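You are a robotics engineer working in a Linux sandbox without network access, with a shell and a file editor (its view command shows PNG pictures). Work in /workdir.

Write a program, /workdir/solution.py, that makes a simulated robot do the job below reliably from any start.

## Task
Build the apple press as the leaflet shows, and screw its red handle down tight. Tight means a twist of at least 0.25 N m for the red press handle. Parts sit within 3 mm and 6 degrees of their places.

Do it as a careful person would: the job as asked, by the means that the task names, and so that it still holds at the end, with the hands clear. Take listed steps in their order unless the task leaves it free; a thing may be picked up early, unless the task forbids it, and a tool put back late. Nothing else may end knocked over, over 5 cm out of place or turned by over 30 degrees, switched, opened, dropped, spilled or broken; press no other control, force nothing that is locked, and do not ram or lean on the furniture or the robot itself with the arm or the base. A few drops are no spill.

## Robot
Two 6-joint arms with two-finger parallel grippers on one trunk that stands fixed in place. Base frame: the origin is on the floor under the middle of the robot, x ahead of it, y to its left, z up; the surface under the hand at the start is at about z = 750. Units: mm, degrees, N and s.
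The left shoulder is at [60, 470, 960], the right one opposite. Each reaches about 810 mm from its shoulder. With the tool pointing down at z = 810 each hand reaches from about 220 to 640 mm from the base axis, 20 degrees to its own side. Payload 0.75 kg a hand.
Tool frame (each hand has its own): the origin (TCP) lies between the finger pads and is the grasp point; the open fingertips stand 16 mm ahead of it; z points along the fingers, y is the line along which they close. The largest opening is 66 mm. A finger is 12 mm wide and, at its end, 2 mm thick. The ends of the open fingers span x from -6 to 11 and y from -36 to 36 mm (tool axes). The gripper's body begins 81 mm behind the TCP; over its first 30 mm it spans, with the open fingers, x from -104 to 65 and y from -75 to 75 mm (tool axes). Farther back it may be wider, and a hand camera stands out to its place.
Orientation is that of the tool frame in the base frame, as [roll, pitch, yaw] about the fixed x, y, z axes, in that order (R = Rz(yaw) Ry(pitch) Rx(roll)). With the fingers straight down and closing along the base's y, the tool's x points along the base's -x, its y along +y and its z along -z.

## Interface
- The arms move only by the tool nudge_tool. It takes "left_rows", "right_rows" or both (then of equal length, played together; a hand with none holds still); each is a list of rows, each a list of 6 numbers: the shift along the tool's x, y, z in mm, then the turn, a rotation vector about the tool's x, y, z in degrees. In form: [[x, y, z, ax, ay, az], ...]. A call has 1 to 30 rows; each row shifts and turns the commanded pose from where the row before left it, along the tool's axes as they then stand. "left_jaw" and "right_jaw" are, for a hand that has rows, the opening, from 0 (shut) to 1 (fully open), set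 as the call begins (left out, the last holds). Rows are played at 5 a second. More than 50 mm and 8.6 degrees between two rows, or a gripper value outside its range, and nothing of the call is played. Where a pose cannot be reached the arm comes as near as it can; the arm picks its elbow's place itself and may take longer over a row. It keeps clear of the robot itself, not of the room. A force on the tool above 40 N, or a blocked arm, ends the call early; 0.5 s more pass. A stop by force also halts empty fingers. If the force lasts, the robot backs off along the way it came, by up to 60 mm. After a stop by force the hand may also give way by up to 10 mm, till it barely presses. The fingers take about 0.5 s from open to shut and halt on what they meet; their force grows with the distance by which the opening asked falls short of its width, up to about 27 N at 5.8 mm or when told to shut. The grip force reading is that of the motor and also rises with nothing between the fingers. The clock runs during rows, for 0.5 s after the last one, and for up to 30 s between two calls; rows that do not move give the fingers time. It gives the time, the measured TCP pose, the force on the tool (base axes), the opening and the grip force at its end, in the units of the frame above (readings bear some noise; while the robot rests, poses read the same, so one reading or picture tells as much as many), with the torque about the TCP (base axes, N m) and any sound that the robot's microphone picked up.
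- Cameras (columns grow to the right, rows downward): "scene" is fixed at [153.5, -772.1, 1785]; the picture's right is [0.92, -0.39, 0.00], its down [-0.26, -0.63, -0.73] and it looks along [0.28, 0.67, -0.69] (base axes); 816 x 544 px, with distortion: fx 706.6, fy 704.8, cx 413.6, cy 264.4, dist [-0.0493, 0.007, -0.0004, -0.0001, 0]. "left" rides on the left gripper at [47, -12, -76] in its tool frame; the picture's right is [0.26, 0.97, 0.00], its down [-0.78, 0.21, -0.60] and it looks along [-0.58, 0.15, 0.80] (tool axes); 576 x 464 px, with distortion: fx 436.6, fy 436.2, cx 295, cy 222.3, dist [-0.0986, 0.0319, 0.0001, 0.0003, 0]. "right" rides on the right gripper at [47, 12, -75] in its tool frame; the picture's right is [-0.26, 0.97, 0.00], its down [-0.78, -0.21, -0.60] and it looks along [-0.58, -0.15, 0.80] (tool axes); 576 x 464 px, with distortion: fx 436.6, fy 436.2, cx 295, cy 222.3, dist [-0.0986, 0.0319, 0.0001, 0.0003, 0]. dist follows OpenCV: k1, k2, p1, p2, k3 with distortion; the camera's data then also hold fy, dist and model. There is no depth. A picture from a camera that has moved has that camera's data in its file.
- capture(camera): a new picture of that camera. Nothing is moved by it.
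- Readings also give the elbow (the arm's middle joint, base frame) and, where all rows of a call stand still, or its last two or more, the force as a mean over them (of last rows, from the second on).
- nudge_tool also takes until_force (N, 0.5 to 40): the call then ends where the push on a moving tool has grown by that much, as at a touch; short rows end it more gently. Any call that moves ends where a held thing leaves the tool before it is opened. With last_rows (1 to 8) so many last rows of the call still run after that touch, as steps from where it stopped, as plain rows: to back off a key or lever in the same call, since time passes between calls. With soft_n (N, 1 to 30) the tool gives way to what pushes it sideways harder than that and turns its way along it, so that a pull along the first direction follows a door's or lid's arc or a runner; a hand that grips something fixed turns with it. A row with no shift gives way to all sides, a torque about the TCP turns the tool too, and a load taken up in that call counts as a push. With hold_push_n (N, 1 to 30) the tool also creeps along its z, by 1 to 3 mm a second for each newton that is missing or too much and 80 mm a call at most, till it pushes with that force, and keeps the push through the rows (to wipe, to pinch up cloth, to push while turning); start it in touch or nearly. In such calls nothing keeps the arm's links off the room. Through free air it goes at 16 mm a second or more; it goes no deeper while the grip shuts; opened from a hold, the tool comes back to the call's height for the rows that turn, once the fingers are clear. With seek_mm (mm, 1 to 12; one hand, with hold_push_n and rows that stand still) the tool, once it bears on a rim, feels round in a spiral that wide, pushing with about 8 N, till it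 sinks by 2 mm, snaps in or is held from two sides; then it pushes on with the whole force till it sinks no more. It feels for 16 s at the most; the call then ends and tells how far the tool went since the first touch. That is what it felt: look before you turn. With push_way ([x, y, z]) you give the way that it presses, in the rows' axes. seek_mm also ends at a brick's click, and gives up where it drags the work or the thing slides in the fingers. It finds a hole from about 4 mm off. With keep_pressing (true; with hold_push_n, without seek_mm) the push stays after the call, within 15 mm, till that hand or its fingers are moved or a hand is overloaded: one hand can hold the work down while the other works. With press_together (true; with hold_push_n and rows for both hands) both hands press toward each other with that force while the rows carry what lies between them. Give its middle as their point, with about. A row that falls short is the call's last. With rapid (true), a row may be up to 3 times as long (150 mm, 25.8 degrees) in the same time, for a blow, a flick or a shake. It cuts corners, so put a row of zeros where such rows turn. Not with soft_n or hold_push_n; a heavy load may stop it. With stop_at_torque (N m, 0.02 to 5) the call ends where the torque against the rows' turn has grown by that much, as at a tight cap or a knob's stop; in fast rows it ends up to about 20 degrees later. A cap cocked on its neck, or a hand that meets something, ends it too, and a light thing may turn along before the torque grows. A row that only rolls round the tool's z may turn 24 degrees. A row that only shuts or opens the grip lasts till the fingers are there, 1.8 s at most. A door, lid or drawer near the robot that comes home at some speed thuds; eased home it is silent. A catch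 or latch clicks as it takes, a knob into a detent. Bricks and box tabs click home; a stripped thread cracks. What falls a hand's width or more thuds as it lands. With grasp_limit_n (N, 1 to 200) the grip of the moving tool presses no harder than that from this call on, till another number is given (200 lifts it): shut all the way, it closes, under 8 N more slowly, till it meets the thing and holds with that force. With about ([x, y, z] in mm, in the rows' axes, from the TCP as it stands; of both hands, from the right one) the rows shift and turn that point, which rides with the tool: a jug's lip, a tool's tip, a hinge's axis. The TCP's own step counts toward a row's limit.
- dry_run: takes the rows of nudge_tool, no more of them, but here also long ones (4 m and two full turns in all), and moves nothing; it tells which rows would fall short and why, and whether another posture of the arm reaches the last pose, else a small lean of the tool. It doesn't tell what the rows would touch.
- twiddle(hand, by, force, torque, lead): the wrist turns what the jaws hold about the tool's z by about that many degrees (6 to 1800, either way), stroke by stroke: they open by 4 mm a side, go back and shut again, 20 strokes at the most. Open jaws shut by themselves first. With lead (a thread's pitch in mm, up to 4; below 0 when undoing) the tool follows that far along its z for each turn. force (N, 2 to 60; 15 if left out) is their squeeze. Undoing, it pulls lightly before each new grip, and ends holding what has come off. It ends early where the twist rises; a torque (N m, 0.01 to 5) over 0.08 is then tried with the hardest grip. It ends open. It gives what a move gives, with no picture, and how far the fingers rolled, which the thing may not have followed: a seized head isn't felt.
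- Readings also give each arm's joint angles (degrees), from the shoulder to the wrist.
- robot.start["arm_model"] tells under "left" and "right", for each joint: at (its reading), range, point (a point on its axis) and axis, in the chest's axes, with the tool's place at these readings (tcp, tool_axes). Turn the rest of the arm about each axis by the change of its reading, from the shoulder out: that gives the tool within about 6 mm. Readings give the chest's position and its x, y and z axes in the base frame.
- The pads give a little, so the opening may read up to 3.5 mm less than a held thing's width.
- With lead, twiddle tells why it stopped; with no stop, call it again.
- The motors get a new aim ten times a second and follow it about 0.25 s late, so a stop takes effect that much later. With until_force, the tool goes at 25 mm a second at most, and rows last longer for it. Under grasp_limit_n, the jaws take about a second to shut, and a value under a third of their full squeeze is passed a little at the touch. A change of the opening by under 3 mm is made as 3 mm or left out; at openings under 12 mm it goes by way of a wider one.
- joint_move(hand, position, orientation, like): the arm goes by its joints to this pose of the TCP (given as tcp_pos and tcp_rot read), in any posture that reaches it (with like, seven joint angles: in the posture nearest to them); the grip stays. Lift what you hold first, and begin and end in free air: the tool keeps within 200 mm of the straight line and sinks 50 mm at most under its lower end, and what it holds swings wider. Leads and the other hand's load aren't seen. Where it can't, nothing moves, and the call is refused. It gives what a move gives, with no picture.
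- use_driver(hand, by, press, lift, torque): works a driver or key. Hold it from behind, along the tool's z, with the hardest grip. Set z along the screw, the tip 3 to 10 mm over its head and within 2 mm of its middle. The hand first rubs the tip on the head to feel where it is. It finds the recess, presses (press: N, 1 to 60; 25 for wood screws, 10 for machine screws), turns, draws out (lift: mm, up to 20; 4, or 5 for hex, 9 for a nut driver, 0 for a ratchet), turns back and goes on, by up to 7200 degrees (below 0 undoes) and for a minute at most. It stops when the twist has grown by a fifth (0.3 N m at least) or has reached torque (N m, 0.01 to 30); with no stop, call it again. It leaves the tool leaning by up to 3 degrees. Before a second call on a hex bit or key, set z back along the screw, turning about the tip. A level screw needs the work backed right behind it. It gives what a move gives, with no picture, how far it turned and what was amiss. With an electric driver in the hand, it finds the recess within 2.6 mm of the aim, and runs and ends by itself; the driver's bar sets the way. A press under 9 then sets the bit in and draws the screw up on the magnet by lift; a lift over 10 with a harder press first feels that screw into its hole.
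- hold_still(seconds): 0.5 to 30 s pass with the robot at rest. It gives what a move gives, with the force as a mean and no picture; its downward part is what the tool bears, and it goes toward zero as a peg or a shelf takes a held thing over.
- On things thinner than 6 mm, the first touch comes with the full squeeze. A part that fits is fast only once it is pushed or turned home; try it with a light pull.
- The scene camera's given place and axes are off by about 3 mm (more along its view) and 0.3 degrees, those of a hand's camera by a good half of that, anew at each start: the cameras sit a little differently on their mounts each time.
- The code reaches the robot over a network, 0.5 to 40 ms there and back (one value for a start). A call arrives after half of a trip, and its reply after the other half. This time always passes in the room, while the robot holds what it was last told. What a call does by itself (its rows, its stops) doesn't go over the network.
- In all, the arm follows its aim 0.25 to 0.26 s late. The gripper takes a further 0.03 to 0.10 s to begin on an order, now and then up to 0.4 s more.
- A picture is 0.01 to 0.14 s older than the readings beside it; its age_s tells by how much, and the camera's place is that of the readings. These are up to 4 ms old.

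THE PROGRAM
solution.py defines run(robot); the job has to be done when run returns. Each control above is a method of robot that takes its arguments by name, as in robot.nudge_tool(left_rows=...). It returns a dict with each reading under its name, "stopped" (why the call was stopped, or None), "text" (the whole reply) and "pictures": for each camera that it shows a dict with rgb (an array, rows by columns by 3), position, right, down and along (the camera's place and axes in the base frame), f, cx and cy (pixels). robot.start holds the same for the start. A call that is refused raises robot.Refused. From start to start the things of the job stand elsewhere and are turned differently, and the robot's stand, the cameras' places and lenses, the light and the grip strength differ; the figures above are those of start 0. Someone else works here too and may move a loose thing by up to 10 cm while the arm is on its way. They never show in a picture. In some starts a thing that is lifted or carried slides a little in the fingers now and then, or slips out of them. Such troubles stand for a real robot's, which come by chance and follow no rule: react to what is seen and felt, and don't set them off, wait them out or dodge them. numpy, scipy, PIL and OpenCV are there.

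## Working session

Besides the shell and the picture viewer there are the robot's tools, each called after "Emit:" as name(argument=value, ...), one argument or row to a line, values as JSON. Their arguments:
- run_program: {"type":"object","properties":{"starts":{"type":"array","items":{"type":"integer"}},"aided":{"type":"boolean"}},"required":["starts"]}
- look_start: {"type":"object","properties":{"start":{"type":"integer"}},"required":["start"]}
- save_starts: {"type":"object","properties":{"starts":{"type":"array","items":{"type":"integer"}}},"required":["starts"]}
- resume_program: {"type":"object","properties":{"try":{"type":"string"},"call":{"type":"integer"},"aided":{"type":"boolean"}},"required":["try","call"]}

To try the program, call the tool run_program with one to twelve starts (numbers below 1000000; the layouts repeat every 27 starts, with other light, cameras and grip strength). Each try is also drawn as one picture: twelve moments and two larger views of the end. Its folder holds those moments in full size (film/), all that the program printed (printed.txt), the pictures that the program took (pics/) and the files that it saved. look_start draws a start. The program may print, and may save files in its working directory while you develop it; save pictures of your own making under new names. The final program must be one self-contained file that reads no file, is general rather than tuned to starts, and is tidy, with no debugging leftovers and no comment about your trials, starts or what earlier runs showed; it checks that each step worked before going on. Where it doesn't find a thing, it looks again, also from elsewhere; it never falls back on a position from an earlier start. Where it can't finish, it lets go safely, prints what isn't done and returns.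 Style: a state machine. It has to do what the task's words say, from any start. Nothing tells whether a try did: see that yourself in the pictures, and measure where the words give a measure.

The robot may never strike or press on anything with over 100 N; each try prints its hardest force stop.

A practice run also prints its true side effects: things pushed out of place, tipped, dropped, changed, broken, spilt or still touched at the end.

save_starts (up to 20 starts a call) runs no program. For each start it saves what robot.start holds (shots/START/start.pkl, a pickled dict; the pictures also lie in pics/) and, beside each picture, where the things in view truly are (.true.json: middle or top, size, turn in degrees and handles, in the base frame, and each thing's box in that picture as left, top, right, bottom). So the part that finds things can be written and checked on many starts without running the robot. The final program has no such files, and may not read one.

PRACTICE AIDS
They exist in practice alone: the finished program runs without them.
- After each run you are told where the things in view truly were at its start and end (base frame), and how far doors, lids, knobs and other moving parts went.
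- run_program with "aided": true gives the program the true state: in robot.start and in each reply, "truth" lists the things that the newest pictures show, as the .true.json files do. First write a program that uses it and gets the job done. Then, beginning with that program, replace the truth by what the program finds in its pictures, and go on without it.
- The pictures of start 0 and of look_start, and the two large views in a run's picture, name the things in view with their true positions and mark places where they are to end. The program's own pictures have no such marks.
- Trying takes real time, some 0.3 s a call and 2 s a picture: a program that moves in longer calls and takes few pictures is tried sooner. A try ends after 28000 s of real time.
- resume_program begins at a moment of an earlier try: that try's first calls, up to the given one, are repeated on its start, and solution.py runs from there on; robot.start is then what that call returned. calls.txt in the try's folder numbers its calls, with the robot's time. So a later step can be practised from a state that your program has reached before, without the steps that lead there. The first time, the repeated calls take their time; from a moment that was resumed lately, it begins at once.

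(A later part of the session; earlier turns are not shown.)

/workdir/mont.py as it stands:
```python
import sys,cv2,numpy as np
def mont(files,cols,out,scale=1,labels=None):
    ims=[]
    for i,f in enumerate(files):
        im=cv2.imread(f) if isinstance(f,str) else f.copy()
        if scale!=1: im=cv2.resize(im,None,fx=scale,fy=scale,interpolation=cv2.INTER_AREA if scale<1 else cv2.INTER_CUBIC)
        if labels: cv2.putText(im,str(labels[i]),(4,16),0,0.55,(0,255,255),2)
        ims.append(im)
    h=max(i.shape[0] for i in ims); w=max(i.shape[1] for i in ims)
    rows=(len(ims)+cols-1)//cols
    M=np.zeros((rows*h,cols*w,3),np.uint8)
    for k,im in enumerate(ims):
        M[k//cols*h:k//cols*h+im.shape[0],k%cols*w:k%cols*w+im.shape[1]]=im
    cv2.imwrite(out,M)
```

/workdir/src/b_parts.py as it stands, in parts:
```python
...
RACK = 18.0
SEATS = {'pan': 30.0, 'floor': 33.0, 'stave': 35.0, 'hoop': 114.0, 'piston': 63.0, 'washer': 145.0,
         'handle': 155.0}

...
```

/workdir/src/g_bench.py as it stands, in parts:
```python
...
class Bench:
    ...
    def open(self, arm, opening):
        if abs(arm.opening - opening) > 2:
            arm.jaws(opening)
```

```bash
cd /workdir; cat src/h_find.py src/i_plan.py src/j_job.py src/z_run.py
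```

```text
# ---------------------------------------------------------------- finding things

ROOM = np.array([220.0, 820, -480, 800])
SCAN_TURNS = {'mat': [0], 'stand': range(0, 90, 10), 'full rack': range(0, 180, 6), 'floor': (0, 10, 20),
              'handle': range(0, 180, 15)}
LIKE_TURNS = {'pan': range(0, 360, 4), 'floor': (0, 30, 60)}


class Finder:
    """Finds things whose place is not known, and how they lie."""

    def __init__(self, bench):
        self.bench = bench

    def area(self, near=None, reach=130.0):
        """The part of the table in which to look: round a place, else round the mat, else all of it."""
        if near is not None:
            return np.repeat(near[:2], 2) + reach * np.array([-1, 1, -1, 1])
        if self.bench.mat.T is None:
            return ROOM
        corners = apply(self.bench.mat.pose(), self.bench.mat.kind.shape.corners)[:, :2]
        return np.c_[corners.min(axis=0) - 90, corners.max(axis=0) + 90].ravel()

    def spot(self, picture, camera, thing, area):
        """Scans an area of a picture for a thing, and takes in its pose if it is there."""
        bench, view = self.bench, inv(camera.pose())
        name = 'full rack' if thing is bench.rack else thing.name
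        kind, others = KINDS[name], bench.covers(view, [thing])
        rests = [bench.top.pose() @ turn('z', yaw) for yaw in SCAN_TURNS.get(name, [0])]
        for merit, W in scan(picture, view, kind, rests, area, others, bench.rng)[:2]:
            if merit < 0.62:
                break
            fit, flat = self.settle(picture, view, kind, W, others)
            fit = self.orient(picture, kind, fit, LIKE_TURNS.get(name, ()), others)
            paint = picture.paint(kind.colour)
            if fit.count >= 16 and fit.score + 0.5 * picture.share(paint, apply(fit.T, kind.core)) > 0.95:
                T = inv(bench.top.pose()) @ camera.pose() @ fit.T
                if flat:
                    thing.put(bench.top, shift(*T[:2, 3]) @ turn('z', yaw_of(T)), (20, 20, 0.25, 0.2, 0.2, 8))
                else:
                    thing.put(bench.top, T, (20, 20, 5, 5, 5, 8))
                if thing is bench.rack:
                    self.fill_rack()
                bench.adopt(picture, camera, thing, fit)
                return True
        return False

    def fill_rack(self):
        for stave, hole in zip(self.bench.staves, HOLES):
            stave.put(self.bench.rack, hole, IN_SLOT)

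    def leanings(self, kind, W):
        """The ways in which a part near W may hang over the mat's edge."""
        mat = self.bench.mat
        if mat.T is None or not kind.holds:
            return
        T, size = inv(mat.pose()) @ W, mat.kind.shape.corners.max(axis=0)
        for axis in (0, 1):
            out = np.eye(3)[axis] * np.sign(T[axis, 3])
            if T[:3, 3] @ out > size[axis] - 22:
                for tilt in (0, 7, 14, 22, 32, 44):
                    L = small(np.r_[0, 0, 0, tilt * np.cross(UP, out)]) @ turn('z', yaw_of(T))
                    yield mat.pose() @ shift(*T[:2, 3], -MAT - apply(L, kind.shape.corners)[:, 2].min()) @ L

    def settle(self, picture, view, kind, W, others):
        """The best fit of a thing found near W, and whether it stands flat on the mat."""
        def attempt(V, spread):
            return search(picture, kind.shape, view @ V, np.diag(np.square(spread)), others, self.bench.rng)

        best, flat, mat = attempt(W, (3, 3, 1.5, 0.6, 0.6, 6)), True, self.bench.mat
        eye, seen = inv(view)[:3, 3], apply(W, kind.shape.middle)
        for V in self.leanings(kind, W):
            middle = apply(V, kind.shape.middle)
            V = pose(eye + (seen - eye) * (middle[2] - eye[2]) / (seen[2] - eye[2]) - middle) @ V
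            fit = attempt(V, (4, 4, 2, 4, 4, 8))
            sunk = -mat.kind.shape.distance(apply(inv(view @ mat.pose()) @ fit.T, kind.shape.corners)).min()
            if fit.count >= 16 and fit.merit - 0.03 * max(0, sunk - 1.5) > best.merit + 0.05 * flat:
                best, flat = fit, False
        return best, flat

    @staticmethod
    def orient(picture, kind, fit, turns, others):
        """Of the turns that leave a part looking much the same, the one that fits best."""
        def support(degrees):
            contour = Contour(picture, kind.shape, fit.T @ turn('z', degrees), others)
            return (contour.offsets(2.0)[1] - 0.5).sum() if len(contour) else -np.inf

        if not turns or fit.count < 16:
            return fit
        T = fit.T @ turn('z', max(turns, key=support))
        return Fit(picture, kind.shape, T, np.diag(np.square([2, 2, 1, 0.5, 0.5, 4])), others, T)


# ---------------------------------------------------------------- choosing grasps

BACK_OFF, LIFT, HOVER = 45.0, 36.0, 18.0
ANGLES = np.arange(0, 360, 15.0)


class Place:
    """Where a part is to go: a pose in a parent, with the heights above it at which it must be in line."""

    def __init__(self, parent, T, gates, rise=None, final=False):
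        self.parent, self.T, self.gates, self.final = parent, T, gates, final
        self.rise = gates[0] + HOVER if rise is None else rise

    def pose(self):
        return self.parent.pose() @ self.T

    def spun(self, degrees):
        return Place(self.parent, self.T @ turn('z', degrees), self.gates, self.rise, self.final)


class Move:
    """One part taken by one arm to one place."""

    def __init__(self, arm, part, grasp, width, opening, postures, place, merit):
        self.arm, self.part, self.grasp, self.width, self.opening = arm, part, grasp, width, opening
        self.pick_posture, self.place_posture = postures
        self.place, self.merit = place, merit


def approach_opening(width, tight):
    return width + 9 if tight else min(WIDEST, max(width + 20, 40))


def release_opening(width):
    return max(width + 5, 13.0)


class Planner:
    """Rates each way to hold a part, where it lies and where it goes, by reach and clearance."""

    def __init__(self, bench):
        self.bench = bench

    def rate(self, arm, part, W, rise, angles, opening, obstacles):
        """Merits [angle, hold] of holding the part at the pose W, and the postures to do so."""
        holds = part.kind.holds
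        tools = (W @ turn('z', ANGLES)[:, None] @ np.array([T for T, _, _ in holds]))[:, :, None]
        q = joints_for(arm.side, np.broadcast_to(tools, tools.shape[:2] + (2, 4, 4)), np.array([False, True]))
        ways = [tools @ shift(z=-s * BACK_OFF) for s in (0.2, 0.55, 1)] + [shift(z=s * rise) @ tools for s in (0.3, 0.65, 1)]
        path = np.stack([q] + [joints_like(arm.side, way, q) for way in ways], axis=3)
        room = arm.slack(path).min(axis=3)
        steady = np.abs(np.nan_to_num(path - q[..., None, :])).max(axis=(3, 4)) < 50
        merits = np.where((room > 2) & steady & angles[:, None, None], np.minimum(room, 16) / 4, -np.inf)
        merits -= np.nan_to_num(np.abs(q[..., 3])) / 90
        best = merits.argmax(axis=2)[..., None]
        merits = np.take_along_axis(merits, best, 2)[..., 0]
        path = np.take_along_axis(path, best[..., None, None], 2)[:, :, 0]
        widths = np.array([width for _, width, _ in holds])
        for width in set(widths):
            able = np.isfinite(merits) & (widths == width)
            if able.any():
                itself = self.bench.clearance(arm, path[able][:, :4].reshape(-1, 6), [(part.kind.shape, W)], opening(width), most=4)
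                gaps = self.bench.clearance(arm, path[able].reshape(-1, 6), obstacles, opening(width), most=6)
                gaps = gaps.reshape(-1, 7).min(axis=1)
                fits = (gaps > 0.8) & (itself.reshape(-1, 4).min(axis=1) > 0.8)
                merits[able] += np.where(fits, 4 * np.log(np.maximum(gaps, 0.1) / 6) / 2, -np.inf)
        return merits, path[:, :, 0]

    def picks(self, arm, part, W, tight=False):
        return self.rate(arm, part, W, LIFT, ANGLES % part.kind.sides == 0,
                         lambda width: approach_opening(width, tight), self.bench.obstacles([part])) + (tight,)

    def spins(self, part, place):
        """The turns about the place's axis that are all the same."""
        free = part.kind.period == ROUND or part.name == 'handle' or place.parent is self.bench.mat
        return ANGLES[ANGLES % (15 if free else part.kind.period) == 0]

    def drops(self, arm, part, place):
        angles = np.isin(ANGLES, (self.spins(part, place)[:, None] + ANGLES[ANGLES % part.kind.sides == 0]) % 360)
        return self.rate(arm, part, place.pose(), place.rise, angles, release_opening, self.bench.obstacles([part]))

    def pair(self, arm, part, place, picks, drops):
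        """The best move from ratings at both ends; None if no hold does for both."""
        spins = self.spins(part, place)
        merits = np.array([picks[0] + np.roll(drops[0], -round(spin / 15), axis=0) for spin in spins])
        merits += [merit for _, _, merit in part.kind.holds] + 0.3 * self.bench.rng.random(merits.shape)
        s, a, k = np.nonzero(np.isfinite(merits))
        if not len(s):
            return None
        grasps = turn('z', ANGLES[a]) @ np.array([T for T, _, _ in part.kind.holds])[k]
        first, last = picks[1][a, k], drops[1][(a + np.round(spins[s] / 15).astype(int)) % len(ANGLES), k]
        halfway = tool_at(arm.side, (first + last) / 2) @ inv(grasps)
        tumble = np.arccos(np.clip(halfway[:, 2, 2], -1, 1)) / RAD
        merits = merits[s, a, k] - tumble * (0.015 + part.kind.kg / 3) - np.abs(first - last).max(axis=1) / 150
        n = merits.argmax()
        width = part.kind.holds[k[n]][1]
        return Move(arm, part, grasps[n], width, approach_opening(width, picks[2]), (first[n], last[n]),
                    place.spun(spins[s[n]]), merits[n] + 0.8)

    def stages(self, part):
        """Places where a part can be put down for the other hand, the handiest first."""
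        bench = self.bench
        if part.name == 'stave':
            staves = [stave.pose()[:3, 3] for stave in bench.parts if stave.name == 'stave' and stave.T is not None]
            places = [Place(bench.rack, T, [RACK + 4]) for T in HOLES]
            places = [place for place in places if norm(staves - place.pose()[:3, 3], axis=1).min() > 20]
        else:
            reach = np.hypot(*part.kind.shape.corners[:, :2].T).max()
            spots = [shift(x, y) for x in np.arange(-160 + reach, 161 - reach, 15) for y in np.arange(-410 + reach, 411 - reach, 15)]
            disc = np.vstack([circle(r, z) for r in (reach / 2, reach) for z in (3, 15)])
            others = [(thing.kind.shape, thing.pose()) for thing in bench.things([part, bench.mat])]
            gaps = bench.gaps(apply(bench.mat.pose() @ np.array(spots), disc), np.zeros(len(disc)), others)
            places = [Place(bench.mat, T, [5.0]) for T, gap in zip(spots, gaps) if gap > 14]
            if part in (bench.hoop, bench.piston):
                places += [Place(bench.rack, shift(0, y, RACK), [5.0]) for y in (67.5, 22.5, -22.5)]
        places.sort(key=lambda place: max(norm(place.pose()[:3, 3] - at) for at in SHOULDERS.values()))
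        apart = []
        for place in places:
            if all(norm(place.T[:3, 3] - kept.T[:3, 3]) > 40 for kept in apart):
                apart.append(place)
        return apart[:6]

    def plan(self, parts, seat):
        """The next move towards getting one of these like parts to its seat."""
        bench, fitter = self.bench, self.bench.left
        parts = sorted(parts, key=lambda part: norm(part.pose()[:3, 3] - SHOULDERS['left']))
        drops = self.drops(fitter, parts[0], seat)
        moves = []
        for tight in (False, True):
            moves += [self.pair(fitter, part, seat, self.picks(fitter, part, part.pose(), tight), drops) for part in parts[:3]]
            moves = [move for move in moves if move]
            if any(move.merit > 2.5 for move in moves):
                return max(moves, key=lambda move: move.merit)
        part = parts[-1]
        for arm, tight in itertools.product((bench.right, bench.left), (False, True)):
            picks = self.picks(arm, part, part.pose(), tight)
            for stage in self.stages(part) if np.isfinite(picks[0]).any() else ():
                first = self.pair(arm, part, stage, picks, self.drops(arm, part, stage))
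                then = first and self.pair(fitter, part, seat, self.picks(fitter, part, first.place.pose()), drops)
                if then:
                    first.merit = min(first.merit, then.merit) - 2.5
                    moves.append(first)
            if any(move.merit > 0 for move in moves):
                break
        if not moves:
            raise Trouble(f'no way to take the {part.name} to its place')
        return max(moves, key=lambda move: move.merit)


# ---------------------------------------------------------------- the job

IN_HAND = (1.4, 0.4, 1.6, 1.0, 2.5, 1.0)
SLID = (5.0, 0.6, 6.0, 3.0, 10.0, 3.0)


class Job:
    """A state machine: each state is a method that does one step, checks it and gives the next state."""

    def __init__(self, robot):
        self.bench = Bench(robot)
        self.finder, self.planner = Finder(self.bench), Planner(self.bench)
        self.parts = self.seat = self.move = None
        self.slots, self.troubles = list(SLOTS), 0

    def run(self, state):
        while state:
            try:
                state = self.step(state)
            except (Trouble, self.bench.robot.Refused) as trouble:
                print(f'{state.__name__}: {trouble}')
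                self.troubles += 1
                state = None

    def step(self, state):
        return state()

    # ------------------------------------------------------------ getting to know the table

    def survey(self):
        bench, finder = self.bench, self.finder
        for arm in bench.arms:
            bench.park(arm, hide=True)
        picture = bench.shoot(bench.scene)
        for thing in [bench.stand, bench.mat, bench.rack] + bench.parts:
            if thing.T is None and thing.name != 'stave':
                finder.spot(picture, bench.scene, thing, finder.area())
        return self.calibrate

    def calibrate(self):
        """Each hand looks at the fixed things from several sides, which shows its joints' errors."""
        bench = self.bench
        for arm in bench.arms:
            earlier = []
            for mark in (bench.stand, bench.rack) * 2 + (bench.stand,):
                if bench.view(arm, mark, (240, 300, 370), earlier):
                    bench.look(arm.camera)
                    earlier.append(arm.q)
        return self.choose

    # ------------------------------------------------------------ one part after the other

    def choose(self):
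        bench = self.bench
        waiting = [part for part in bench.parts if not part.seated]
        if not waiting:
            return None
        name = waiting[0].name
        self.parts = [part for part in waiting if part.name == name]
        height = SEATS[name]
        if name == 'stave':
            self.slots.sort(key=lambda T: -norm((bench.floor.pose() @ T)[:2, 3] - SHOULDERS['left'][:2]))
            self.seat = Place(bench.floor, shift(z=height - SEATS['floor']) @ self.slots[0], [19], 102, True)
            return self.plan
        gates = [SPINDLE + 4 - height] + [COLLAR + 4 - height] * (name in ('pan', 'floor'))
        spout = turn('z', 180 + wrap(yaw_of(bench.stand.T), 90) - yaw_of(bench.stand.T))
        self.seat = Place(bench.stand, shift(z=height) @ spout, gates, None, True)
        return self.inspect

    def inspect(self):
        """A close look at the part, to see how it lies."""
        bench, finder, part = self.bench, self.finder, self.parts[0]
        at = part.pose()[:3, 3]
        arm = min(bench.arms, key=lambda arm: norm(at - SHOULDERS[arm.side]))
        near = 140 + 1.1 * part.kind.shape.radius
        if not bench.view(arm, part, (near, near + 35)):
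            raise Trouble(f'no view of the {part.name}')
        if not finder.spot(bench.look(arm.camera), arm.camera, part, finder.area(at)):
            raise Trouble(f'the {part.name} is not where it was')
        return self.plan

    def plan(self):
        self.move = self.planner.plan(self.parts, self.seat)
        return self.approach

    def approach(self):
        """Takes the hand over the part for a last look at it."""
        bench, move = self.bench, self.move
        arm, part = move.arm, move.part
        hover = joints_like(arm.side, part.pose() @ move.grasp @ shift(z=-BACK_OFF), move.pick_posture)
        wide = bench.clearance(arm, hover[None], bench.obstacles(), WIDEST)[0] > 8
        bench.open(arm, WIDEST if wide else move.opening)
        bench.travel(arm, hover, [move.pick_posture])
        if not bench.measure(bench.look(arm.camera), arm.camera, part).good:
            raise Trouble(f'the {part.name} is not where it was')
        return self.grasp

    def grasp(self):
        bench, move = self.bench, self.move
        arm, part = move.arm, move.part
        tool = part.pose() @ move.grasp
        bench.open(arm, move.opening)
        arm.settle(tool @ shift(z=-BACK_OFF), tool @ shift(z=-22), within=2.5)
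        arm.settle(tool, within=1.3)
        arm.jaws(0)
        if not move.width - 4.5 < arm.opening < move.width + 2.5 or arm.opening < 0.6:
            raise Trouble(f'the fingers missed the {part.name}')
        droop = 0.08 * abs(inv(move.grasp)[1, 3])
        part.put(arm, inv(move.grasp), np.add(IN_HAND, (0, 0, 0, droop, droop / 3, 0)), move.grasp)
        arm.held = part
        arm.glide(shift(z=LIFT) @ tool, step=7)
        return self.carry

    def tool(self, height, offset=np.eye(4)):
        """The tool's pose that puts the held part this high over its place."""
        return self.move.place.pose() @ shift(z=height) @ offset @ inv(self.move.part.T)

    def hover(self, height, within):
        self.move.arm.settle(self.tool(height), within=within, point=self.move.part.T[:3, 3])

    def height(self):
        return (inv(self.move.place.pose()) @ self.move.part.pose())[2, 3]

    def carry(self):
        """Takes the part over its place, and the other hand to where it can watch."""
        bench, move = self.bench, self.move
        arm, part, place = move.arm, move.part, move.place
        heights = (place.rise, place.gates[-1] + 8, 0)
        postures = [joints_like(arm.side, self.tool(height), move.place_posture) for height in heights]
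        bench.travel(arm, postures[0], postures[1:])
        cases = [(part, place.pose() @ shift(z=height), arm.bodies(q)) for height, q in zip(heights[:2], postures)]
        cases.append((place.parent, place.parent.pose(), arm.bodies(postures[0])))
        leaving = joints_like(arm.side, self.tool(0) @ shift(z=-BACK_OFF), postures[2])
        watcher = bench.other(arm)
        q = bench.viewpoint(watcher, cases[:2 + (place.parent is not bench.mat)], (200, 250, 310, 380),
                            arm.bodies(postures[2]) + arm.bodies(leaving, WIDEST))
        if q is None:
            raise Trouble(f'no view of the held {part.name}')
        bench.visit(watcher, q)
        return self.align

    def watch(self):
        """Measures the held part with the other hand's camera."""
        bench, part, arm = self.bench, self.move.part, self.move.arm
        camera = bench.other(arm).camera
        picture = bench.look(camera)
        if not bench.measure(picture, camera, part).good:
            part.loosen(SLID, inv(part.T))
            if not bench.measure(picture, camera, part).good:
                raise Trouble(f'the held {part.name} is not seen')

    def align(self):
        self.watch()
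        self.hover(self.move.place.rise, 2.0)
        return self.lower

    def sink(self, height, push=0.0):
        """Lowers the part in short stages; False where it meets something on the way."""
        arm = self.move.arm
        stages = np.linspace(self.height(), height, int(abs(self.height() - height) / 30) + 2)[1:]
        for stage in stages:
            arm.glide(self.tool(stage), step=7, push=push * (stage == height), free=height > 0)
            if self.height() > stage + 4:
                return False
        return True

    def wiggle(self, height):
        """Works the part about a little under a light push; True once it has gone down."""
        arm = self.move.arm
        for reach in (1.5, 3.0):
            level = self.height() - 5
            arm.glide(*[self.tool(level, small(np.r_[reach * c, reach * s, 0, reach * s / 2, -reach * c / 2, reach * c * s * 2]))
                        for c, s, _ in circle(1, 0, 8)], free=False)
            if self.height() < level + 2 and self.sink(height, 3):
                return True
        return False

    def lower(self):
        place = self.move.place
        for gate, then in zip(place.gates, place.gates[1:] + [0]):
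            if gate == place.gates[-1] and place.rise > gate + 40:
                if not self.sink(gate + 6):
                    raise Trouble('stuck on the way')
                self.watch()
            self.hover(gate, 0.9)
            goal = then + 6 * (then > 0)
            if not (self.sink(goal, 3 * (then == 0)) or self.wiggle(goal)):
                raise Trouble(f'the {self.move.part.name} is stuck {self.height():.0f} mm over its place')
        return self.release

    def release(self):
        move = self.move
        arm, part = move.arm, move.part
        arm.glide(arm.pose(), free=False)
        arm.jaws(release_opening(move.width))
        arm.held = None
        part.put(move.place.parent, move.place.T, IN_SLOT if part.name == 'stave' else (1.0, 1.0, 1.0, 0.6, 0.6, 2.0))
        arm.glide(arm.pose() @ shift(z=-BACK_OFF), step=6)
        return self.check

    def check(self):
        bench, move = self.bench, self.move
        camera = bench.other(move.arm).camera
        if not bench.measure(bench.look(camera), camera, move.part).good:
            raise Trouble(f'the {move.part.name} is not seen in its place')
        if move.place.final:
            move.part.seated = True
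            self.slots = self.slots[move.part.name == 'stave':]
            return self.choose
        return self.plan


def run(robot):
    job = Job(robot)
    job.run(job.survey)
```

```bash
cd /workdir; cat devtail.py build.py show.py t16.py; ls runs; ls runs/013_start1 | head -40
```

```text
# ======== development tail: logging, overlays, checkpoints
import pickle, os, time, traceback
np.set_printoptions(suppress=True, precision=2, linewidth=170)
LOGF = None
N = [0]
OVER = {}
def log(*a):
    LOGF.write(f'[{N[0]}] ' + ' '.join(str(x) for x in a) + '\n'); LOGF.flush()
_print = print
def print(*a):
    log('PRINT', *a)
    if not OPTS.get('quiet'): _print(f'[{N[0]}]', *a)
class Proxy:
    def __init__(s, r, start): s.r = r; s.start = start; s.Refused = r.Refused; s.last = start; s.truth = None
    def __getattr__(s, k):
        def f(**a):
            N[0] += 1
            try: rep = getattr(s.r, k)(**a)
            except s.Refused as e:
                log('REFUSED', k, e); raise
            if k == 'capture':
                rep['pictures'][a['camera']]['n'] = N[0]
                if rep.get('truth'): s.truth = rep['truth']
            else:
                s.last = rep
                extra = {x: v for x, v in rep.items() if not x.startswith(('left_', 'right_', 'chest')) and x not in ('t', 'text', 'stopped', 'pictures', 'truth') and 'joints allow' not in x}
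                if rep['stopped'] or extra: log('REPLY', k, rep['stopped'], extra)
            return rep
        return f
_pinit = Picture.__init__
def pinit(s, data):
    _pinit(s, data); s.n = data.get('n', 0)
Picture.__init__ = pinit
def overlay(picture, camera, fit):
    key = f'{picture.n:04d}_{camera.name}'
    if key not in OVER:
        OVER.clear(); OVER[key] = []
    c = fit.contour
    if len(c) and fit.count:
        OVER[key].append(np.c_[c.pixels, fit.weight].astype(np.float32))
        pickle.dump(OVER[key], open(f'ov_{key}.pkl', 'wb'))
_measure = Bench.measure
def measure(s, picture, camera, thing, *a, **k):
    sd = np.sqrt(np.diag(s.prior(camera, thing)[2]))
    fit = _measure(s, picture, camera, thing, *a, **k)
    overlay(picture, camera, fit)
    if fit.count: log(f'  see {camera.name[0]} {thing.name} n{fit.count} s{fit.score:.2f} u{fit.surprise:.0f} d{norm(fit.T[:3,3]):.0f}', 'OK' if fit.good else 'BAD', 'off', fit.off.round(1), 'sd', sd.round(1))
    else: log(f'  see {camera.name[0]} {thing.name} nothing')
    return fit
Bench.measure = measure
_adopt = Bench.adopt
def adopt(s, picture, camera, thing, fit):
    _adopt(s, picture, camera, thing, fit); overlay(picture, camera, fit); W = thing.pose()
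    log(f'  found {camera.name[0]} {thing.name} n{fit.count} s{fit.score:.2f}', W[:3, 3].round(1), f'yaw {yaw_of(W):.1f} tilt {tilt_of(W):.1f}')
Bench.adopt = adopt
_glide = Arm.glide
def glide(s, *t, **k):
    r = _glide(s, *t, **k); d = twist(inv(t[-1]) @ s.pose()); R = t[-1][:3, :3]
    log(f'  glide {s.side[0]} miss', (R @ d[:3]).round(1), (R @ d[3:]).round(1), f"push{k['push']}" if k.get('push') else '', 'F', np.round(s.robot.last[s.side + '_wrist_force']).astype(int), f'w{s.opening}')
    return r
Arm.glide = glide
_swing = Arm.swing
def swing(s, q, *a):
    r = _swing(s, q, *a); log(f'  swing {s.side[0]}', q.round(0), 'miss', (s.q - q).round(1), f'w{s.opening}'); return r
Arm.swing = swing
_jaws = Arm.jaws
def jaws(s, o):
    _jaws(s, o); log(f'  jaws {s.side[0]} {o:.1f} -> {s.opening}')
Arm.jaws = jaws
def nodes(b): return b.belief.nodes
def save(job, state):
    b = job.bench; ns = nodes(b)
    ref = lambda x: None if x is None else ns.index(x)
    d = dict(P=b.belief.P, state=state.__name__, n=N[0], casts=b.casts, last={k: v for k, v in b.robot.last.items() if k != 'pictures'},
             job={k: v for k, v in vars(job).items() if isinstance(v, (int, float, str, dict)) or k == 'slots'}, nodes=[])
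    for x in ns:
        if isinstance(x, Arm): d['nodes'].append(dict(errors=x.errors, read=x.read, order=x.order, lagv=vars(x.lag), strained=x.strained))
        else: d['nodes'].append(dict(parent=ref(x.parent), T=x.T, seated=x.seated))
    pickle.dump(d, open(f'cp_{N[0]:04d}.pkl', 'wb'))
def load(job, d):
    b = job.bench; ns = nodes(b); b.belief.P = d['P']; b.casts = d['casts']; vars(job).update(d['job'])
    for x, v in zip(ns, d['nodes']):
        vars(x).update(v)
        if 'lagv' in v: vars(x.lag).update(v['lagv'])
        if not isinstance(x, Arm): x.parent = None if v['parent'] is None else ns[v['parent']]
    b.take(d['last']); b.robot.last = d['last']
class Done(BaseException): pass
def step(s, state):
    b = s.bench; name = state.__name__
    if name in ('choose', 'tighten', 'screw') and not any(a.held for a in b.arms): save(s, state)
    seated = sum(p.seated for p in b.parts)
    if name == 'choose' and seated >= int(OPTS.get('stop', 99)) or name == OPTS.get('until') or s.troubles > int(OPTS.get('troubles', 999)): raise Done
    t = time.process_time(); log(f'== {name} seated {seated} t {b.robot.last["t"]}')
    nxt = state()
    if name == 'plan' and s.move:
        m = s.move; log(f'  move {m.arm.side} {m.part.name} at {m.part.pose()[:3,3].round(0)} w{m.width} lean {180-tilt_of(m.grasp):.0f} merit {m.merit:.1f} final {m.place.final} to {m.place.pose()[:3,3].round(0)}', m.pick_posture.round(0), m.place_posture.round(0))
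    if name in ('lower',): log(f'  height {s.height():.1f}')
    if name == 'calibrate':
        for a in b.arms: log(a.side, a.errors[0], np.sqrt(np.diag(b.belief.P)[a.rows[:6]]), twist(inv(MOUNTS[a.side]) @ a.camera.T))
    if time.process_time() - t > 5: log(f'  cpu {time.process_time() - t:.0f}')
    return nxt
Job.step = step
def run(robot):
    global LOGF
    LOGF = open('log.txt', 'w'); t0 = time.time()
    if 'resume' in OPTS:
        folder, n = OPTS['resume'].split(':'); N[0] = int(n)
        start = pickle.load(open(f'/workdir/runs/{folder}/start.pkl', 'rb'))
    else: start = robot.start
    pickle.dump(start, open('start.pkl', 'wb'))
    job = Job(Proxy(robot, start)); state = job.survey
    if 'resume' in OPTS:
        d = pickle.load(open(f'/workdir/runs/{folder}/cp_{int(n):04d}.pkl', 'rb')); load(job, d); state = getattr(job, d['state'])
    try:
        if 'hook' in OPTS:
            g = dict(globals(), job=job, b=job.bench, robot=job.bench.robot); exec(open('/workdir/' + OPTS['hook']).read(), g)
        else: job.run(state)
    except Done: pass
    except Exception: _print(traceback.format_exc()[-1500:])
    _print('seated', sum(p.seated for p in job.bench.parts), 'troubles', job.troubles, 'real', round(time.time() - t0), 'cpu', round(time.process_time()))
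    LOGF.close()
"""python3 build.py [dev [KEY=VALUE ...]]: joins src/*.py into solution.py"""
import glob,sys
s=''.join(open(f).read() for f in sorted(glob.glob('/workdir/src/*.py')))
if len(sys.argv)>1:
    opts=dict(a.split('=',1) for a in sys.argv[2:])
    s+=f'\n\nOPTS = {opts!r}\n'+open('/workdir/devtail.py').read()
open('/workdir/solution.py','w').write(s)
compile(s,'solution.py','exec'); print(len(s.splitlines()),'lines')
"""show.py RUN n1 n2 ... [cols=3 scale=1 gain=1 raw=1]: montage of the pictures of these calls (a:b = range) with overlays"""
import sys,glob,pickle,cv2,numpy as np,os
from mont import mont
run=glob.glob('/workdir/runs/'+sys.argv[1]+'*')[0]; o=dict(a.split('=') for a in sys.argv[2:] if '=' in a); ims=[];labs=[]
pics={int(os.path.basename(f).split('_')[0]):f for f in sorted(glob.glob(run+'/pics/*.png'))}
ns=[]
for a in sys.argv[2:]:
    if '=' in a: continue
    if ':' in a: ns+=[n for n in sorted(pics) if int(a.split(':')[0])<=n<=int(a.split(':')[1])]
    else: ns.append(int(a))
S=float(o.get('scale',1)); sh=int(o.get('shift',0))
for n in ns:
    im=cv2.imread(pics[n]); im=np.clip(im*float(o.get('gain',1.3)),0,255).astype(np.uint8); im=cv2.resize(im,None,fx=S,fy=S,interpolation=cv2.INTER_CUBIC if S>1 else cv2.INTER_AREA)
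    for f in glob.glob(f'{run}/ov_{n+sh:04d}_*.pkl') if 'raw' not in o else []:
        for c in pickle.load(open(f,'rb')):
            for u,v,w in c: cv2.circle(im,(int(((u+.5)*S-.5)*8),int(((v+.5)*S-.5)*8)),7,(0,255,255) if w>.4 else (255,0,255),-1,cv2.LINE_AA,3)
    if 'crop' in o:
        x0,y0,x1,y1=[int(int(v)*S) for v in o['crop'].split(',')]; im=im[y0:y1,x0:x1]
    ims.append(im); labs.append(n)
mont(ims,min(len(ims),int(o.get('cols',3))),'/workdir/v/a.png',1,labs)
# offline planner check on true layouts
from devv import *
from dev import start
import time
def setup(i):
    s=start(i); tr=json.load(open(f'shots/{i}/pics/000_scene.true.json'))['things']
    class R: start=s
    b=Bench(R); st=np.array([t['centre'] for t in tr if t['name']=='beech stave']); x,y=st[:,0].min()+170,st[:,1].max()+153
    z=np.zeros(6)
    b.stand.put(None,shift(x,y,762),z); b.mat.put(None,shift(x-48,y-5,762),z); b.rack.put(None,shift(x-170+27.5,y-153-112.5,762),z)
    for p,T in zip([p for p in b.parts if p.name=='stave'],HOLES): p.put(b.rack,T,z)
    for t in tr:
        for p in b.parts:
            if p.name!='stave' and p.name in t['name']:
                W=shift(*t['centre'][:2],762)@turn('z',t['yaw']-90*(p.name=='pan'))@shift(-14*(p.name=='pan')); p.put(None,W,z)
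    b.parts[-2].put(None,shift(x-170,y+10,762),z); b.parts[-1].put(None,shift(x-180,y+110,762)@turn('z',i*40),z)
    return b
def seat(b,name,slot=None):
    if name=='stave': return Place(b.stand,shift(z=SEATS['stave'])@SLOTS[slot],[18],100,True)
    return Place(b.stand,shift(z=SEATS[name])@turn('z',180),[SPINDLE+3-SEATS[name]],None,True)
if __name__=='__main__':
  for i in map(int,sys.argv[1:]):
    b=setup(i); pl=Planner(b); t=time.time(); out=[]
    order=sorted(range(12),key=lambda k:-norm((b.stand.T@SLOTS[k])[:2,3]-SHOULDERS['left'][:2]))
    for name in PARTS:
        s=seat(b,name,order.pop(0) if name=='stave' else None)
        for k in range(3):
            try: m=pl.plan([p for p in b.parts if p.name==name and not p.seated],s)
            except Trouble as e: out.append(f'!!{name}'); p=[p for p in b.parts if p.name==name and not p.seated][0]; p.put(s.parent,s.T,np.zeros(6)); p.seated=True; break
            m.part.put(m.place.parent,m.place.T,np.zeros(6))
            out.append(f"{'' if m.place.final else m.arm.side[0].upper()+'>'}{name[:2]}{'e' if m.width==20 else ''}{180-tilt_of(m.grasp):.0f}:{m.merit:.1f}")
            if m.place.final: m.part.seated=True; break
    print(i,b.stand.T[:2,3],' '.join(out),round(time.time()-t),flush=True)
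002_start1
004_start0
005_start0
006_start0
006_start2
007_start5
008_start0
008_start1
008_start10
008_start11
008_start2
008_start3
008_start4
008_start5
008_start6
008_start7
008_start8
008_start9
009_start1
010_start1
010_start2
010_start3
011_start1
012_start1
013_start1
calls.txt
cp_0067.pkl
cp_0100.pkl
cp_0129.pkl
cp_0155.pkl
cp_0180.pkl
film
film.png
log.txt
ov_0071_left.pkl
ov_0074_left.pkl
ov_0084_right.pkl
ov_0092_right.pkl
ov_0100_right.pkl
ov_0107_left.pkl
ov_0116_right.pkl
ov_0120_right.pkl
ov_0129_right.pkl
ov_0134_left.pkl
ov_0143_right.pkl
ov_0149_right.pkl
ov_0155_right.pkl
ov_0160_left.pkl
ov_0169_right.pkl
ov_0174_right.pkl
ov_0180_right.pkl
pics
printed.txt
solution.py
start.pkl
```

```bash
cd /workdir; ls runs/013_start1/pics | tr '\n' ' '; echo; head -30 runs/013_start1/calls.txt | cut -c1-150; wc -l runs/013_start1/calls.txt runs/009_start1/calls.txt; tail -3 runs/013_start1/calls.txt | cut -c1-200; cut -c1-170 runs/013_start1/log.txt | head -120; ls -a
```

```text
085_right.json 085_right.png 090_left.json 090_left.png 094_left.json 094_left.png 105_right.json 105_right.png 115_right.json 115_right.png 124_right.json 124_right.png 132_left.json 132_left.png 142_right.json 142_right.png 146_right.json 146_right.png 156_right.json 156_right.png 162_left.json 162_left.png 172_right.json 172_right.png 179_right.json 179_right.png 185_right.json 185_right.png 191_left.json 191_left.png 201_right.json 201_right.png 206_right.json 206_right.png 213_right.json 213_right.png 
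1 2.2 s joint_move
2 5.0 s joint_move
3 5.0 s capture
4 20.6 s joint_move
5 20.6 s capture
6 22.3 s joint_move
7 26.1 s joint_move
8 26.1 s capture
9 29.3 s joint_move
10 31.6 s joint_move
11 31.7 s capture
12 34.9 s joint_move
13 37.6 s joint_move
14 37.6 s capture
15 39.5 s joint_move
16 42.5 s joint_move
17 45.3 s joint_move
18 45.4 s capture
19 47.7 s joint_move
20 50.0 s joint_move
21 50.0 s capture
22 54.2 s joint_move
23 54.2 s capture
24 57.1 s joint_move
25 59.4 s joint_move
26 59.4 s capture
27 63.2 s joint_move
28 66.0 s joint_move
29 66.1 s capture
30 71.6 s joint_move
 180 runs/013_start1/calls.txt
  84 runs/009_start1/calls.txt
 264 total
178 275.0 s nudge_tool
179 277.3 s nudge_tool
180 277.4 s capture
[67] == choose seated 1 t 120.2
[67] == inspect seated 1 t 120.2
[68]   swing l [ -1.  40.  70. -43.  79. -83.] miss [ 0.5 -0.   0.1 -0.  -0.   0.3] w12.9
[69]   swing l [  8.  35.  77.  -1.  85. -78.] miss [-0.2  0.1 -0.4 -0.1  0.1 -0.1] w12.9
[70]   jaws l 66.0 -> 65.8
[71]   found l floor n524 s0.69 [454.1 605.  762.8] yaw 3.0 tilt 0.1
[71] == plan seated 1 t 124.6
[71]   move left floor at [454. 605. 763.] w34.8 lean 46 merit 6.1 final True to [478. 233. 796.] [ 36.  44.  87. -38.  81. 140.] [-12.  32. 102. -61.  53. 120.]
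[71] == approach seated 1 t 124.6
[72]   swing l [ 39.  36.  79. -36.  95. 133.] miss [-0.2  0.1  0.4  0.  -0.2  0.1] w65.8
[73]   swing l [ 39.  43.  81. -36.  88. 138.] miss [-0.1 -0.1 -0.1  0.   0.4 -0. ] w65.8
[74]   see l stand n231 s0.68 u29 d503 OK off [ 0.6  3.2 -0.3 -0.9 -0.6  0.1] sd [1.3 1.4 1.2 0.3 0.2 0.3]
[74]   see l pan n276 s0.79 u7 d500 OK off [ 0.3  0.5  1.3 -0.3  0.2 -0.1] sd [0.5 1.3 0.6 0.4 0.3 0.4]
[74]   see l floor n348 s0.76 u2 d153 OK off [-1.4 -0.3  0.   0.1  0.   0. ] sd [1.  1.  0.5 0.3 0.2 0.3]
[74] == grasp seated 1 t 131.3
[75]   jaws l 54.8 -> 54.9
[76]   glide l miss [-0.3  0.9  0.3] [ 0.  -0.   0.1]  F [1 2 2] w54.9
[77]   glide l miss [-1.  -0.   0.1] [ 0.  -0.1  0.1]  F [1 1 2] w54.9
[78]   jaws l 0.0 -> 35.3
[79]   glide l miss [ 1.5 -2.1  1.3] [-0.5  0.3  0.4]  F [ 0  0 -5] w35.3
[79] == carry seated 1 t 139.2
[80]   swing l [ -5.  12.  90. -47.  77.  95.] miss [-0.3  0.2 -0.1 -0.8 -0.1  0.2] w35.3
[81]   swing l [-12.  16.  94. -50.  67.  97.] miss [ 0.   0.2 -0.2 -0.   0.2 -0. ] w35.3
[82]   swing r [  51.   37.   76.  -46.  -33. -153.] miss [ 0.  -0.1 -0.2 -0.5 -0.2  0.5] w66.1
[83]   swing r [ 68.  45.  59. -90.  26. -98.] miss [ 0.   0.2  0.3 -0.1  0.1 -0. ] w66.1
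[83] == align seated 1 t 145.3
[84]   see r stand n181 s0.82 u5 d353 OK off [ 0.9  0.4  0.2  0.4 -0.4  0. ] sd [0.9 0.8 0.9 0.3 0.3 0.2]
[84]   see r pan n314 s0.81 u3 d326 OK off [-0.1 -0.1 -0.6  0.1 -0.1 -0.4] sd [0.5 0.6 0.7 0.3 0.3 0.3]
[84]   see r floor n432 s0.82 u2 d203 OK off [-0.6  0.9 -0.5 -0.4 -0.1 -0.1] sd [1.  2.3 1.7 2.5 1.  1. ]
[84] == lower seated 1 t 145.3
[85]   glide l miss [1.  2.4 0.3] [-0.  -0.   0.4]  F [ 1 -1  0] w35.3
[86]   glide l miss [ 0.8  0.5 -0.3] [0.  0.1 0.3]  F [-3  1 -2] w35.3
[87]   glide l miss [ 0.4  0.6 -0.2] [0.  0.  0.3]  F [ 1  0 -1] w35.3
[88]   glide l miss [-0.6  0.6 -1.5] [0.1 0.4 0.1]  F [-1  0 -1] w35.3
[89]   glide l miss [1.1 0.1 0.8] [ 0.2 -0.3 -0.3]  F [1 1 0] w35.3
[90]   glide l miss [-0.5 -0.9  0.2] [ 0.1 -0.4 -0.3]  F [0 0 0] w35.3
[91]   glide l miss [-1.5 -0.6 -1.1] [-0.1  0.3 -0.1]  F [-4  1 -1] w35.3
[92]   see r stand n178 s0.78 u5 d353 OK off [ 0.7  0.4  0.3  0.3 -0.4  0. ] sd [0.6 0.6 0.6 0.2 0.2 0.2]
[92]   see r pan n240 s0.83 u1 d326 OK off [-0.3  0.  -0.1  0.1  0.  -0.1] sd [0.4 0.4 0.6 0.3 0.3 0.2]
[92]   see r floor n464 s0.85 u5 d292 OK off [-0.4 -0.7 -0.3 -0.   0.1 -0. ] sd [0.6 0.5 0.7 0.3 0.4 0.3]
[93]   glide l miss [0.6 0.9 0.4] [-0.1 -0.1 -0.1]  F [0 1 0] w35.3
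[94]   glide l miss [ 0.2  0.6 -0.9] [-0.1 -0.   0.2]  F [ 0  0 -1] w35.3
[95]   glide l miss [-0.1 -0.7  1.4] [-0.2  0.1  0.1]  F [1 0 0] w35.3
[96]   glide l miss [-0.5  0.  -0.4] [0.3 0.2 0.1] push3 F [ 1 -1  6] w35.3
[96]   height -0.4
[96] == release seated 1 t 160.1
[97]   glide l miss [-0.1 -0.1  0.2] [0. 0. 0.]  F [ 2  0 -3] w35.3
[98]   jaws l 39.8 -> 39.2
[99]   glide l miss [-0.2  0.9  0.4] [ 0.7 -0.4 -0.6]  F [ 5  0 -2] w39.2
[99] == check seated 1 t 164.2
[100]   see r stand n195 s0.78 u4 d352 OK off [ 0.6  0.4  0.1  0.3 -0.4  0.1] sd [0.5 0.5 0.6 0.2 0.2 0.2]
[100]   see r pan n340 s0.79 u2 d326 OK off [-0.1  0.1 -0.4  0.2 -0.2 -0.1] sd [0.4 0.4 0.6 0.3 0.3 0.2]
[100]   see r floor n482 s0.79 u1 d323 OK off [-0.8 -0.2 -0.5 -0.2  0.1  0.1] sd [1.1 1.1 1.1 0.6 0.6 2. ]
[100] == choose seated 2 t 164.2
[100] == plan seated 2 t 164.2
[100]   move left stave at [364.  80. 763.] w8 lean 0 merit 8.7 final True to [522. 208. 799.] [ -52.   35.   80.   -0.   65. -142.] [-29.  40.  64.  -0.  76. -90.]
[100] == approach seated 2 t 164.2
[101]   jaws l 66.0 -> 66.1
[102]   swing r [ 30. -55. 145. -90.  26. -98.] miss [ 0.1  0.5  0.  -0.3  0.2  0.5] w66.1
[103]   swing l [ -1.  21. 102. -50.  66. 114.] miss [ 0.2  0.1  0.2 -0.2 -0.3  0. ] w66.1
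[104]   swing l [ -5.  12.  90. -46.  78.  95.] miss [-0.3 -0.1  0.2 -0.1 -0.1  0.1] w66.1
[105]   swing l [ -52.   28.   68.   -0.   83. -142.] miss [ 0.  -0.  -0.2  0.3  0.3  0.2] w66.1
[106]   swing l [ -52.   31.   77.   -0.   72. -142.] miss [ 0.  -0.  -0.1  0.1  0.3 -0.1] w66.1
[107]   see l pan n142 s0.87 u4 d284 OK off [-0.6 -0.2  0.2  0.3  0.   0.3] sd [0.7 0.7 0.8 0.3 0.3 0.2]
[107]   see l floor n129 s0.78 u2 d282 OK off [-0.3  0.1  0.4  0.1  0.1 -0.1] sd [0.4 0.6 0.8 0.4 0.4 0.3]
[107]   see l stave n84 s0.90 u1 d212 OK off [-0.7 -0.2 -0.1 -0.1 -0.   0.1] sd [0.7 0.8 0.7 1.  0.8 1.2]
[107] == grasp seated 2 t 176.4
[108]   jaws l 40.0 -> 40.0
[109]   glide l miss [-0.9 -0.6 -0.1] [-0.2 -0.2  0.1]  F [0 0 3] w40.0
[110]   glide l miss [-0.7 -0.5 -2.6] [0.2 0.1 0.3]  F [-1  2  0] w40.0
[111]   jaws l 0.0 -> 7.0
[112]   glide l miss [-0.5 -0.6  0.3] [0.2 0.  0.3]  F [ 0 -1 -3] w7.0
[112] == carry seated 2 t 183.7
[113]   swing l [-23.  35.  29.  -0. 115. -84.] miss [ 0.4 -0.3  0.6 -0.  -0.4  0. ] w7.0
[114]   swing l [-29.  38.  48.  -0.  94. -90.] miss [-0.4  0.2 -0.7 -0.   0.4  0.1] w7.0
[115]   swing r [56. 49. 42. 13. 57.  9.] miss [ 0.1 -0.2 -0.6 -0.1  0.4 -0.2] w66.1
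[115] == align seated 2 t 190.4
[116]   see r stand n138 s0.76 u2 d312 OK off [-0.9 -0.7 -0.8 -0.3  0.1 -0.1] sd [1.1 1.  0.9 0.3 0.3 0.3]
[116]   see r pan n276 s0.82 u2 d292 OK off [-0.3 -0.1 -0.2  0.4 -0.  -0.1] sd [0.5 0.5 0.4 0.3 0.2 0.3]
[116]   see r floor n495 s0.78 u0 d290 OK off [ 0.1  0.   0.1  0.1 -0.1 -0.2] sd [0.5 0.5 0.5 0.3 0.3 0.3]
[116]   see r stave n86 s0.74 u6 d245 OK off [-0.2  1.7  2.  -0.1 -0.6 -0.4] sd [1.6 4.  1.7 2.5 1.  1.1]
[116] == lower seated 2 t 190.4
[117]   glide l miss [-0.8  0.3 -1.4] [ 0.1  0.1 -0.3]  F [1 0 1] w7.0
[118]   glide l miss [-0.   0.4  0.5] [ 0.3  0.1 -0. ]  F [ 2 -2  1] w7.0
[119]   glide l miss [ 0.   0.5 -0. ] [-0.  -0.1  0.1]  F [1 0 2] w7.0
[120]   see r stand n135 s0.74 u4 d312 OK off [-0.5 -0.6 -0.3 -0.2  0.1 -0.1] sd [0.6 0.6 0.4 0.2 0.2 0.3]
[120]   see r pan n268 s0.82 u2 d291 OK off [ 0.   0.1 -0.3  0.3 -0.1 -0.1] sd [0.4 0.5 0.4 0.2 0.2 0.3]
[120]   see r floor n479 s0.78 u1 d289 OK off [-0.1 -0.2  0.   0.  -0.  -0.1] sd [0.5 0.5 0.4 0.3 0.3 0.3]
[120]   see r stave n83 s0.82 u2 d280 OK off [-0.3 -2.2  0.8 -0.8  0.2 -0.3] sd [0.7 1.6 0.7 1.  0.4 0.5]
[121]   glide l miss [1.5 1.2 0.1] [-0.2 -0.   0.3]  F [ 1 -1  2] w7.0
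[122]   glide l miss [ 0.4  1.  -2.3] [-0.1  0.1  0.4]  F [ 2 -2  1] w7.0
[123]   glide l miss [0.9 1.1 3.9] [-0.  -0.4 -0.4]  F [ 1  0 -3] w7.0
[124]   glide l miss [0.9 0.  1.3] [-0.1 -0.2  0.1]  F [-5  3 -1] w7.0
[125]   glide l miss [-0.7 -0.5 -2.2] [-0.1 -0.   0.1] push3 F [-3  1  6] w7.0
[125]   height -2.2
[125] == release seated 2 t 201.2
[126]   glide l miss [ 0.1 -0.   0.2] [-0.  -0.   0.1]  F [-2  1  1] w7.0
[127]   jaws l 13.0 -> 12.9
[128]   glide l miss [-0.1 -1.  -1.9] [0.1 0.2 0.1]  F [ 1  0 -2] w12.9
[128] == check seated 2 t 205.6
[129]   see r stand n134 s0.75 u1 d311 OK off [-0.2 -0.2 -0.1 -0.1  0.1 -0. ] sd [0.5 0.6 0.4 0.2 0.2 0.3]
[129]   see r pan n270 s0.85 u1 d291 OK off [-0.1 -0.1 -0.2  0.2 -0.1 -0. ] sd [0.4 0.5 0.3 0.2 0.2 0.3]
[129]   see r floor n469 s0.79 u1 d288 OK off [ 0.  -0.  -0.   0.1 -0.1 -0.2] sd [0.4 0.5 0.4 0.2 0.2 0.3]
[129]   see r stave n107 s0.78 u4 d296 OK off [ 0.  -0.3 -0.7  1.  -0.4  0.2] sd [0.5 0.7 0.5 1.  0.8 1.2]
[129] == choose seated 3 t 205.6
[129] == plan seated 3 t 205.6
[129]   move left stave at [309.  79. 763.] w8 lean 0 merit 8.9 final True to [529. 233. 799.] [-58.  30.  89.  -0.  61.  32.] [-27.  39.  65.  -0.  76.  63.]
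[129] == approach seated 3 t 205.6
[130]   jaws l 66.0 -> 66.1
[131]   swing r [ 30. -55. 145.  14.  57.   9.] miss [ 0.2  0.   0.2 -0.2 -0.5 -0. ] w66.1
[132]   swing l [-30.  38.  45.   1.  96. -91.] miss [-0.  -0.5 -0.2  0.   0.  -0.1] w66.1
[133]   swing l [-58.  26.  85.  -0.  68.  32.] miss [-0.2  0.3  0.3  0.  -0.3 -0.5] w66.1
[134]   see l rack n223 s0.80 u2 d260 OK off [-0.7  0.2 -0.5  0.3  0.   0.1] sd [0.7 0.8 0.7 0.3 0.3 0.2]
[134]   see l stave n88 s0.87 u1 d208 OK off [-0.2  0.2  0.3  0.2 -0.3  0.6] sd [0.5 0.6 0.6 1.  0.8 1.2]
[134] == grasp seated 3 t 214.2
[135]   jaws l 40.0 -> 40.0
[136]   glide l miss [ 0.7  0.  -0.8] [0.1 0.2 0.1]  F [ 0 -1  1] w40.0
[137]   glide l miss [ 0.1  0.4 -0.4] [0.1 0.2 0.2]  F [1 0 1] w40.0
[138]   jaws l 0.0 -> 7.0
[139]   glide l miss [ 0.2 -0.  -0.3] [-0.2 -0.3 -0.3]  F [ 0 -1 -2] w7.0
.
..
build.py
bundle.py
cal.pkl
dev.py
devtail.py
devv.py
ex1.py
ex2.py
ex3.py
hk1.py
kin.py
mont.py
pics
plot.py
runs
shots
show.py
solution.py
src
standT.pkl
start0
t1.py
t10.py
t11.py
t12.py
t13.py
t14.py
t15.py
t16.py
t17.py
t18.py
t19.py
t2.py
t3.py
t4.py
t5.py
t6.py
t7.py
t7b.py
t8.py
t9.py
v
```

View /workdir/runs/013_start1/film.png

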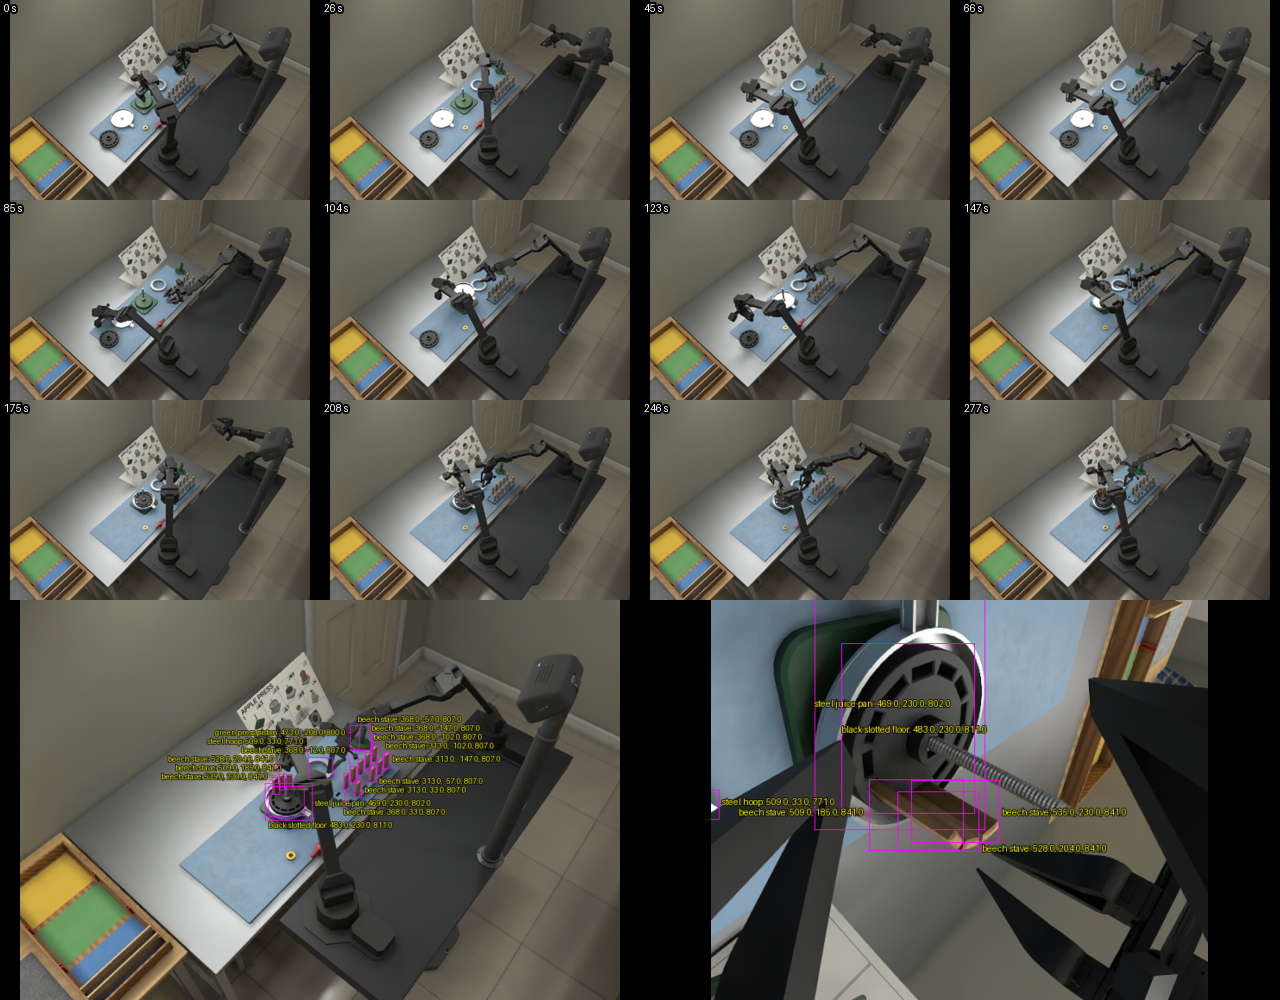

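```bash
cd /workdir; python3 - <<'E'
import re
s=open('src/b_parts.py').read()
s=s.replace("'floor': 33.0, 'stave': 35.0, 'hoop': 114.0, 'piston': 63.0, 'washer': 145.0,\n         'handle': 155.0}","'floor': 34.0, 'stave': 34.0, 'hoop': 113.0, 'piston': 64.0, 'washer': 146.0,\n         'handle': 156.0}")
open('src/b_parts.py','w').write(s)
s=open('show.py').read()
s=s.replace("pics={int(os.path.basename(f).split('_')[0]):f for f in sorted(glob.glob(run+'/pics/*.png'))}",
"fs=sorted(glob.glob(run+'/pics/*.png'),key=lambda f:int(os.path.basename(f).split('_')[0])); caps=[int(l.split()[0]) for l in open(run+'/calls.txt') if 'capture' in l]\npics=dict(zip(caps[::-1],fs[::-1]))")
open('show.py','w').write(s)
E
mkdir -p bak; tar czf bak/src_$(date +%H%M).tgz src devtail.py; python3 build.py dev stop=17 resume=013_start1:180; python3 show.py 013 120 129 149 155 174 180
```

```text
1787 lines
```

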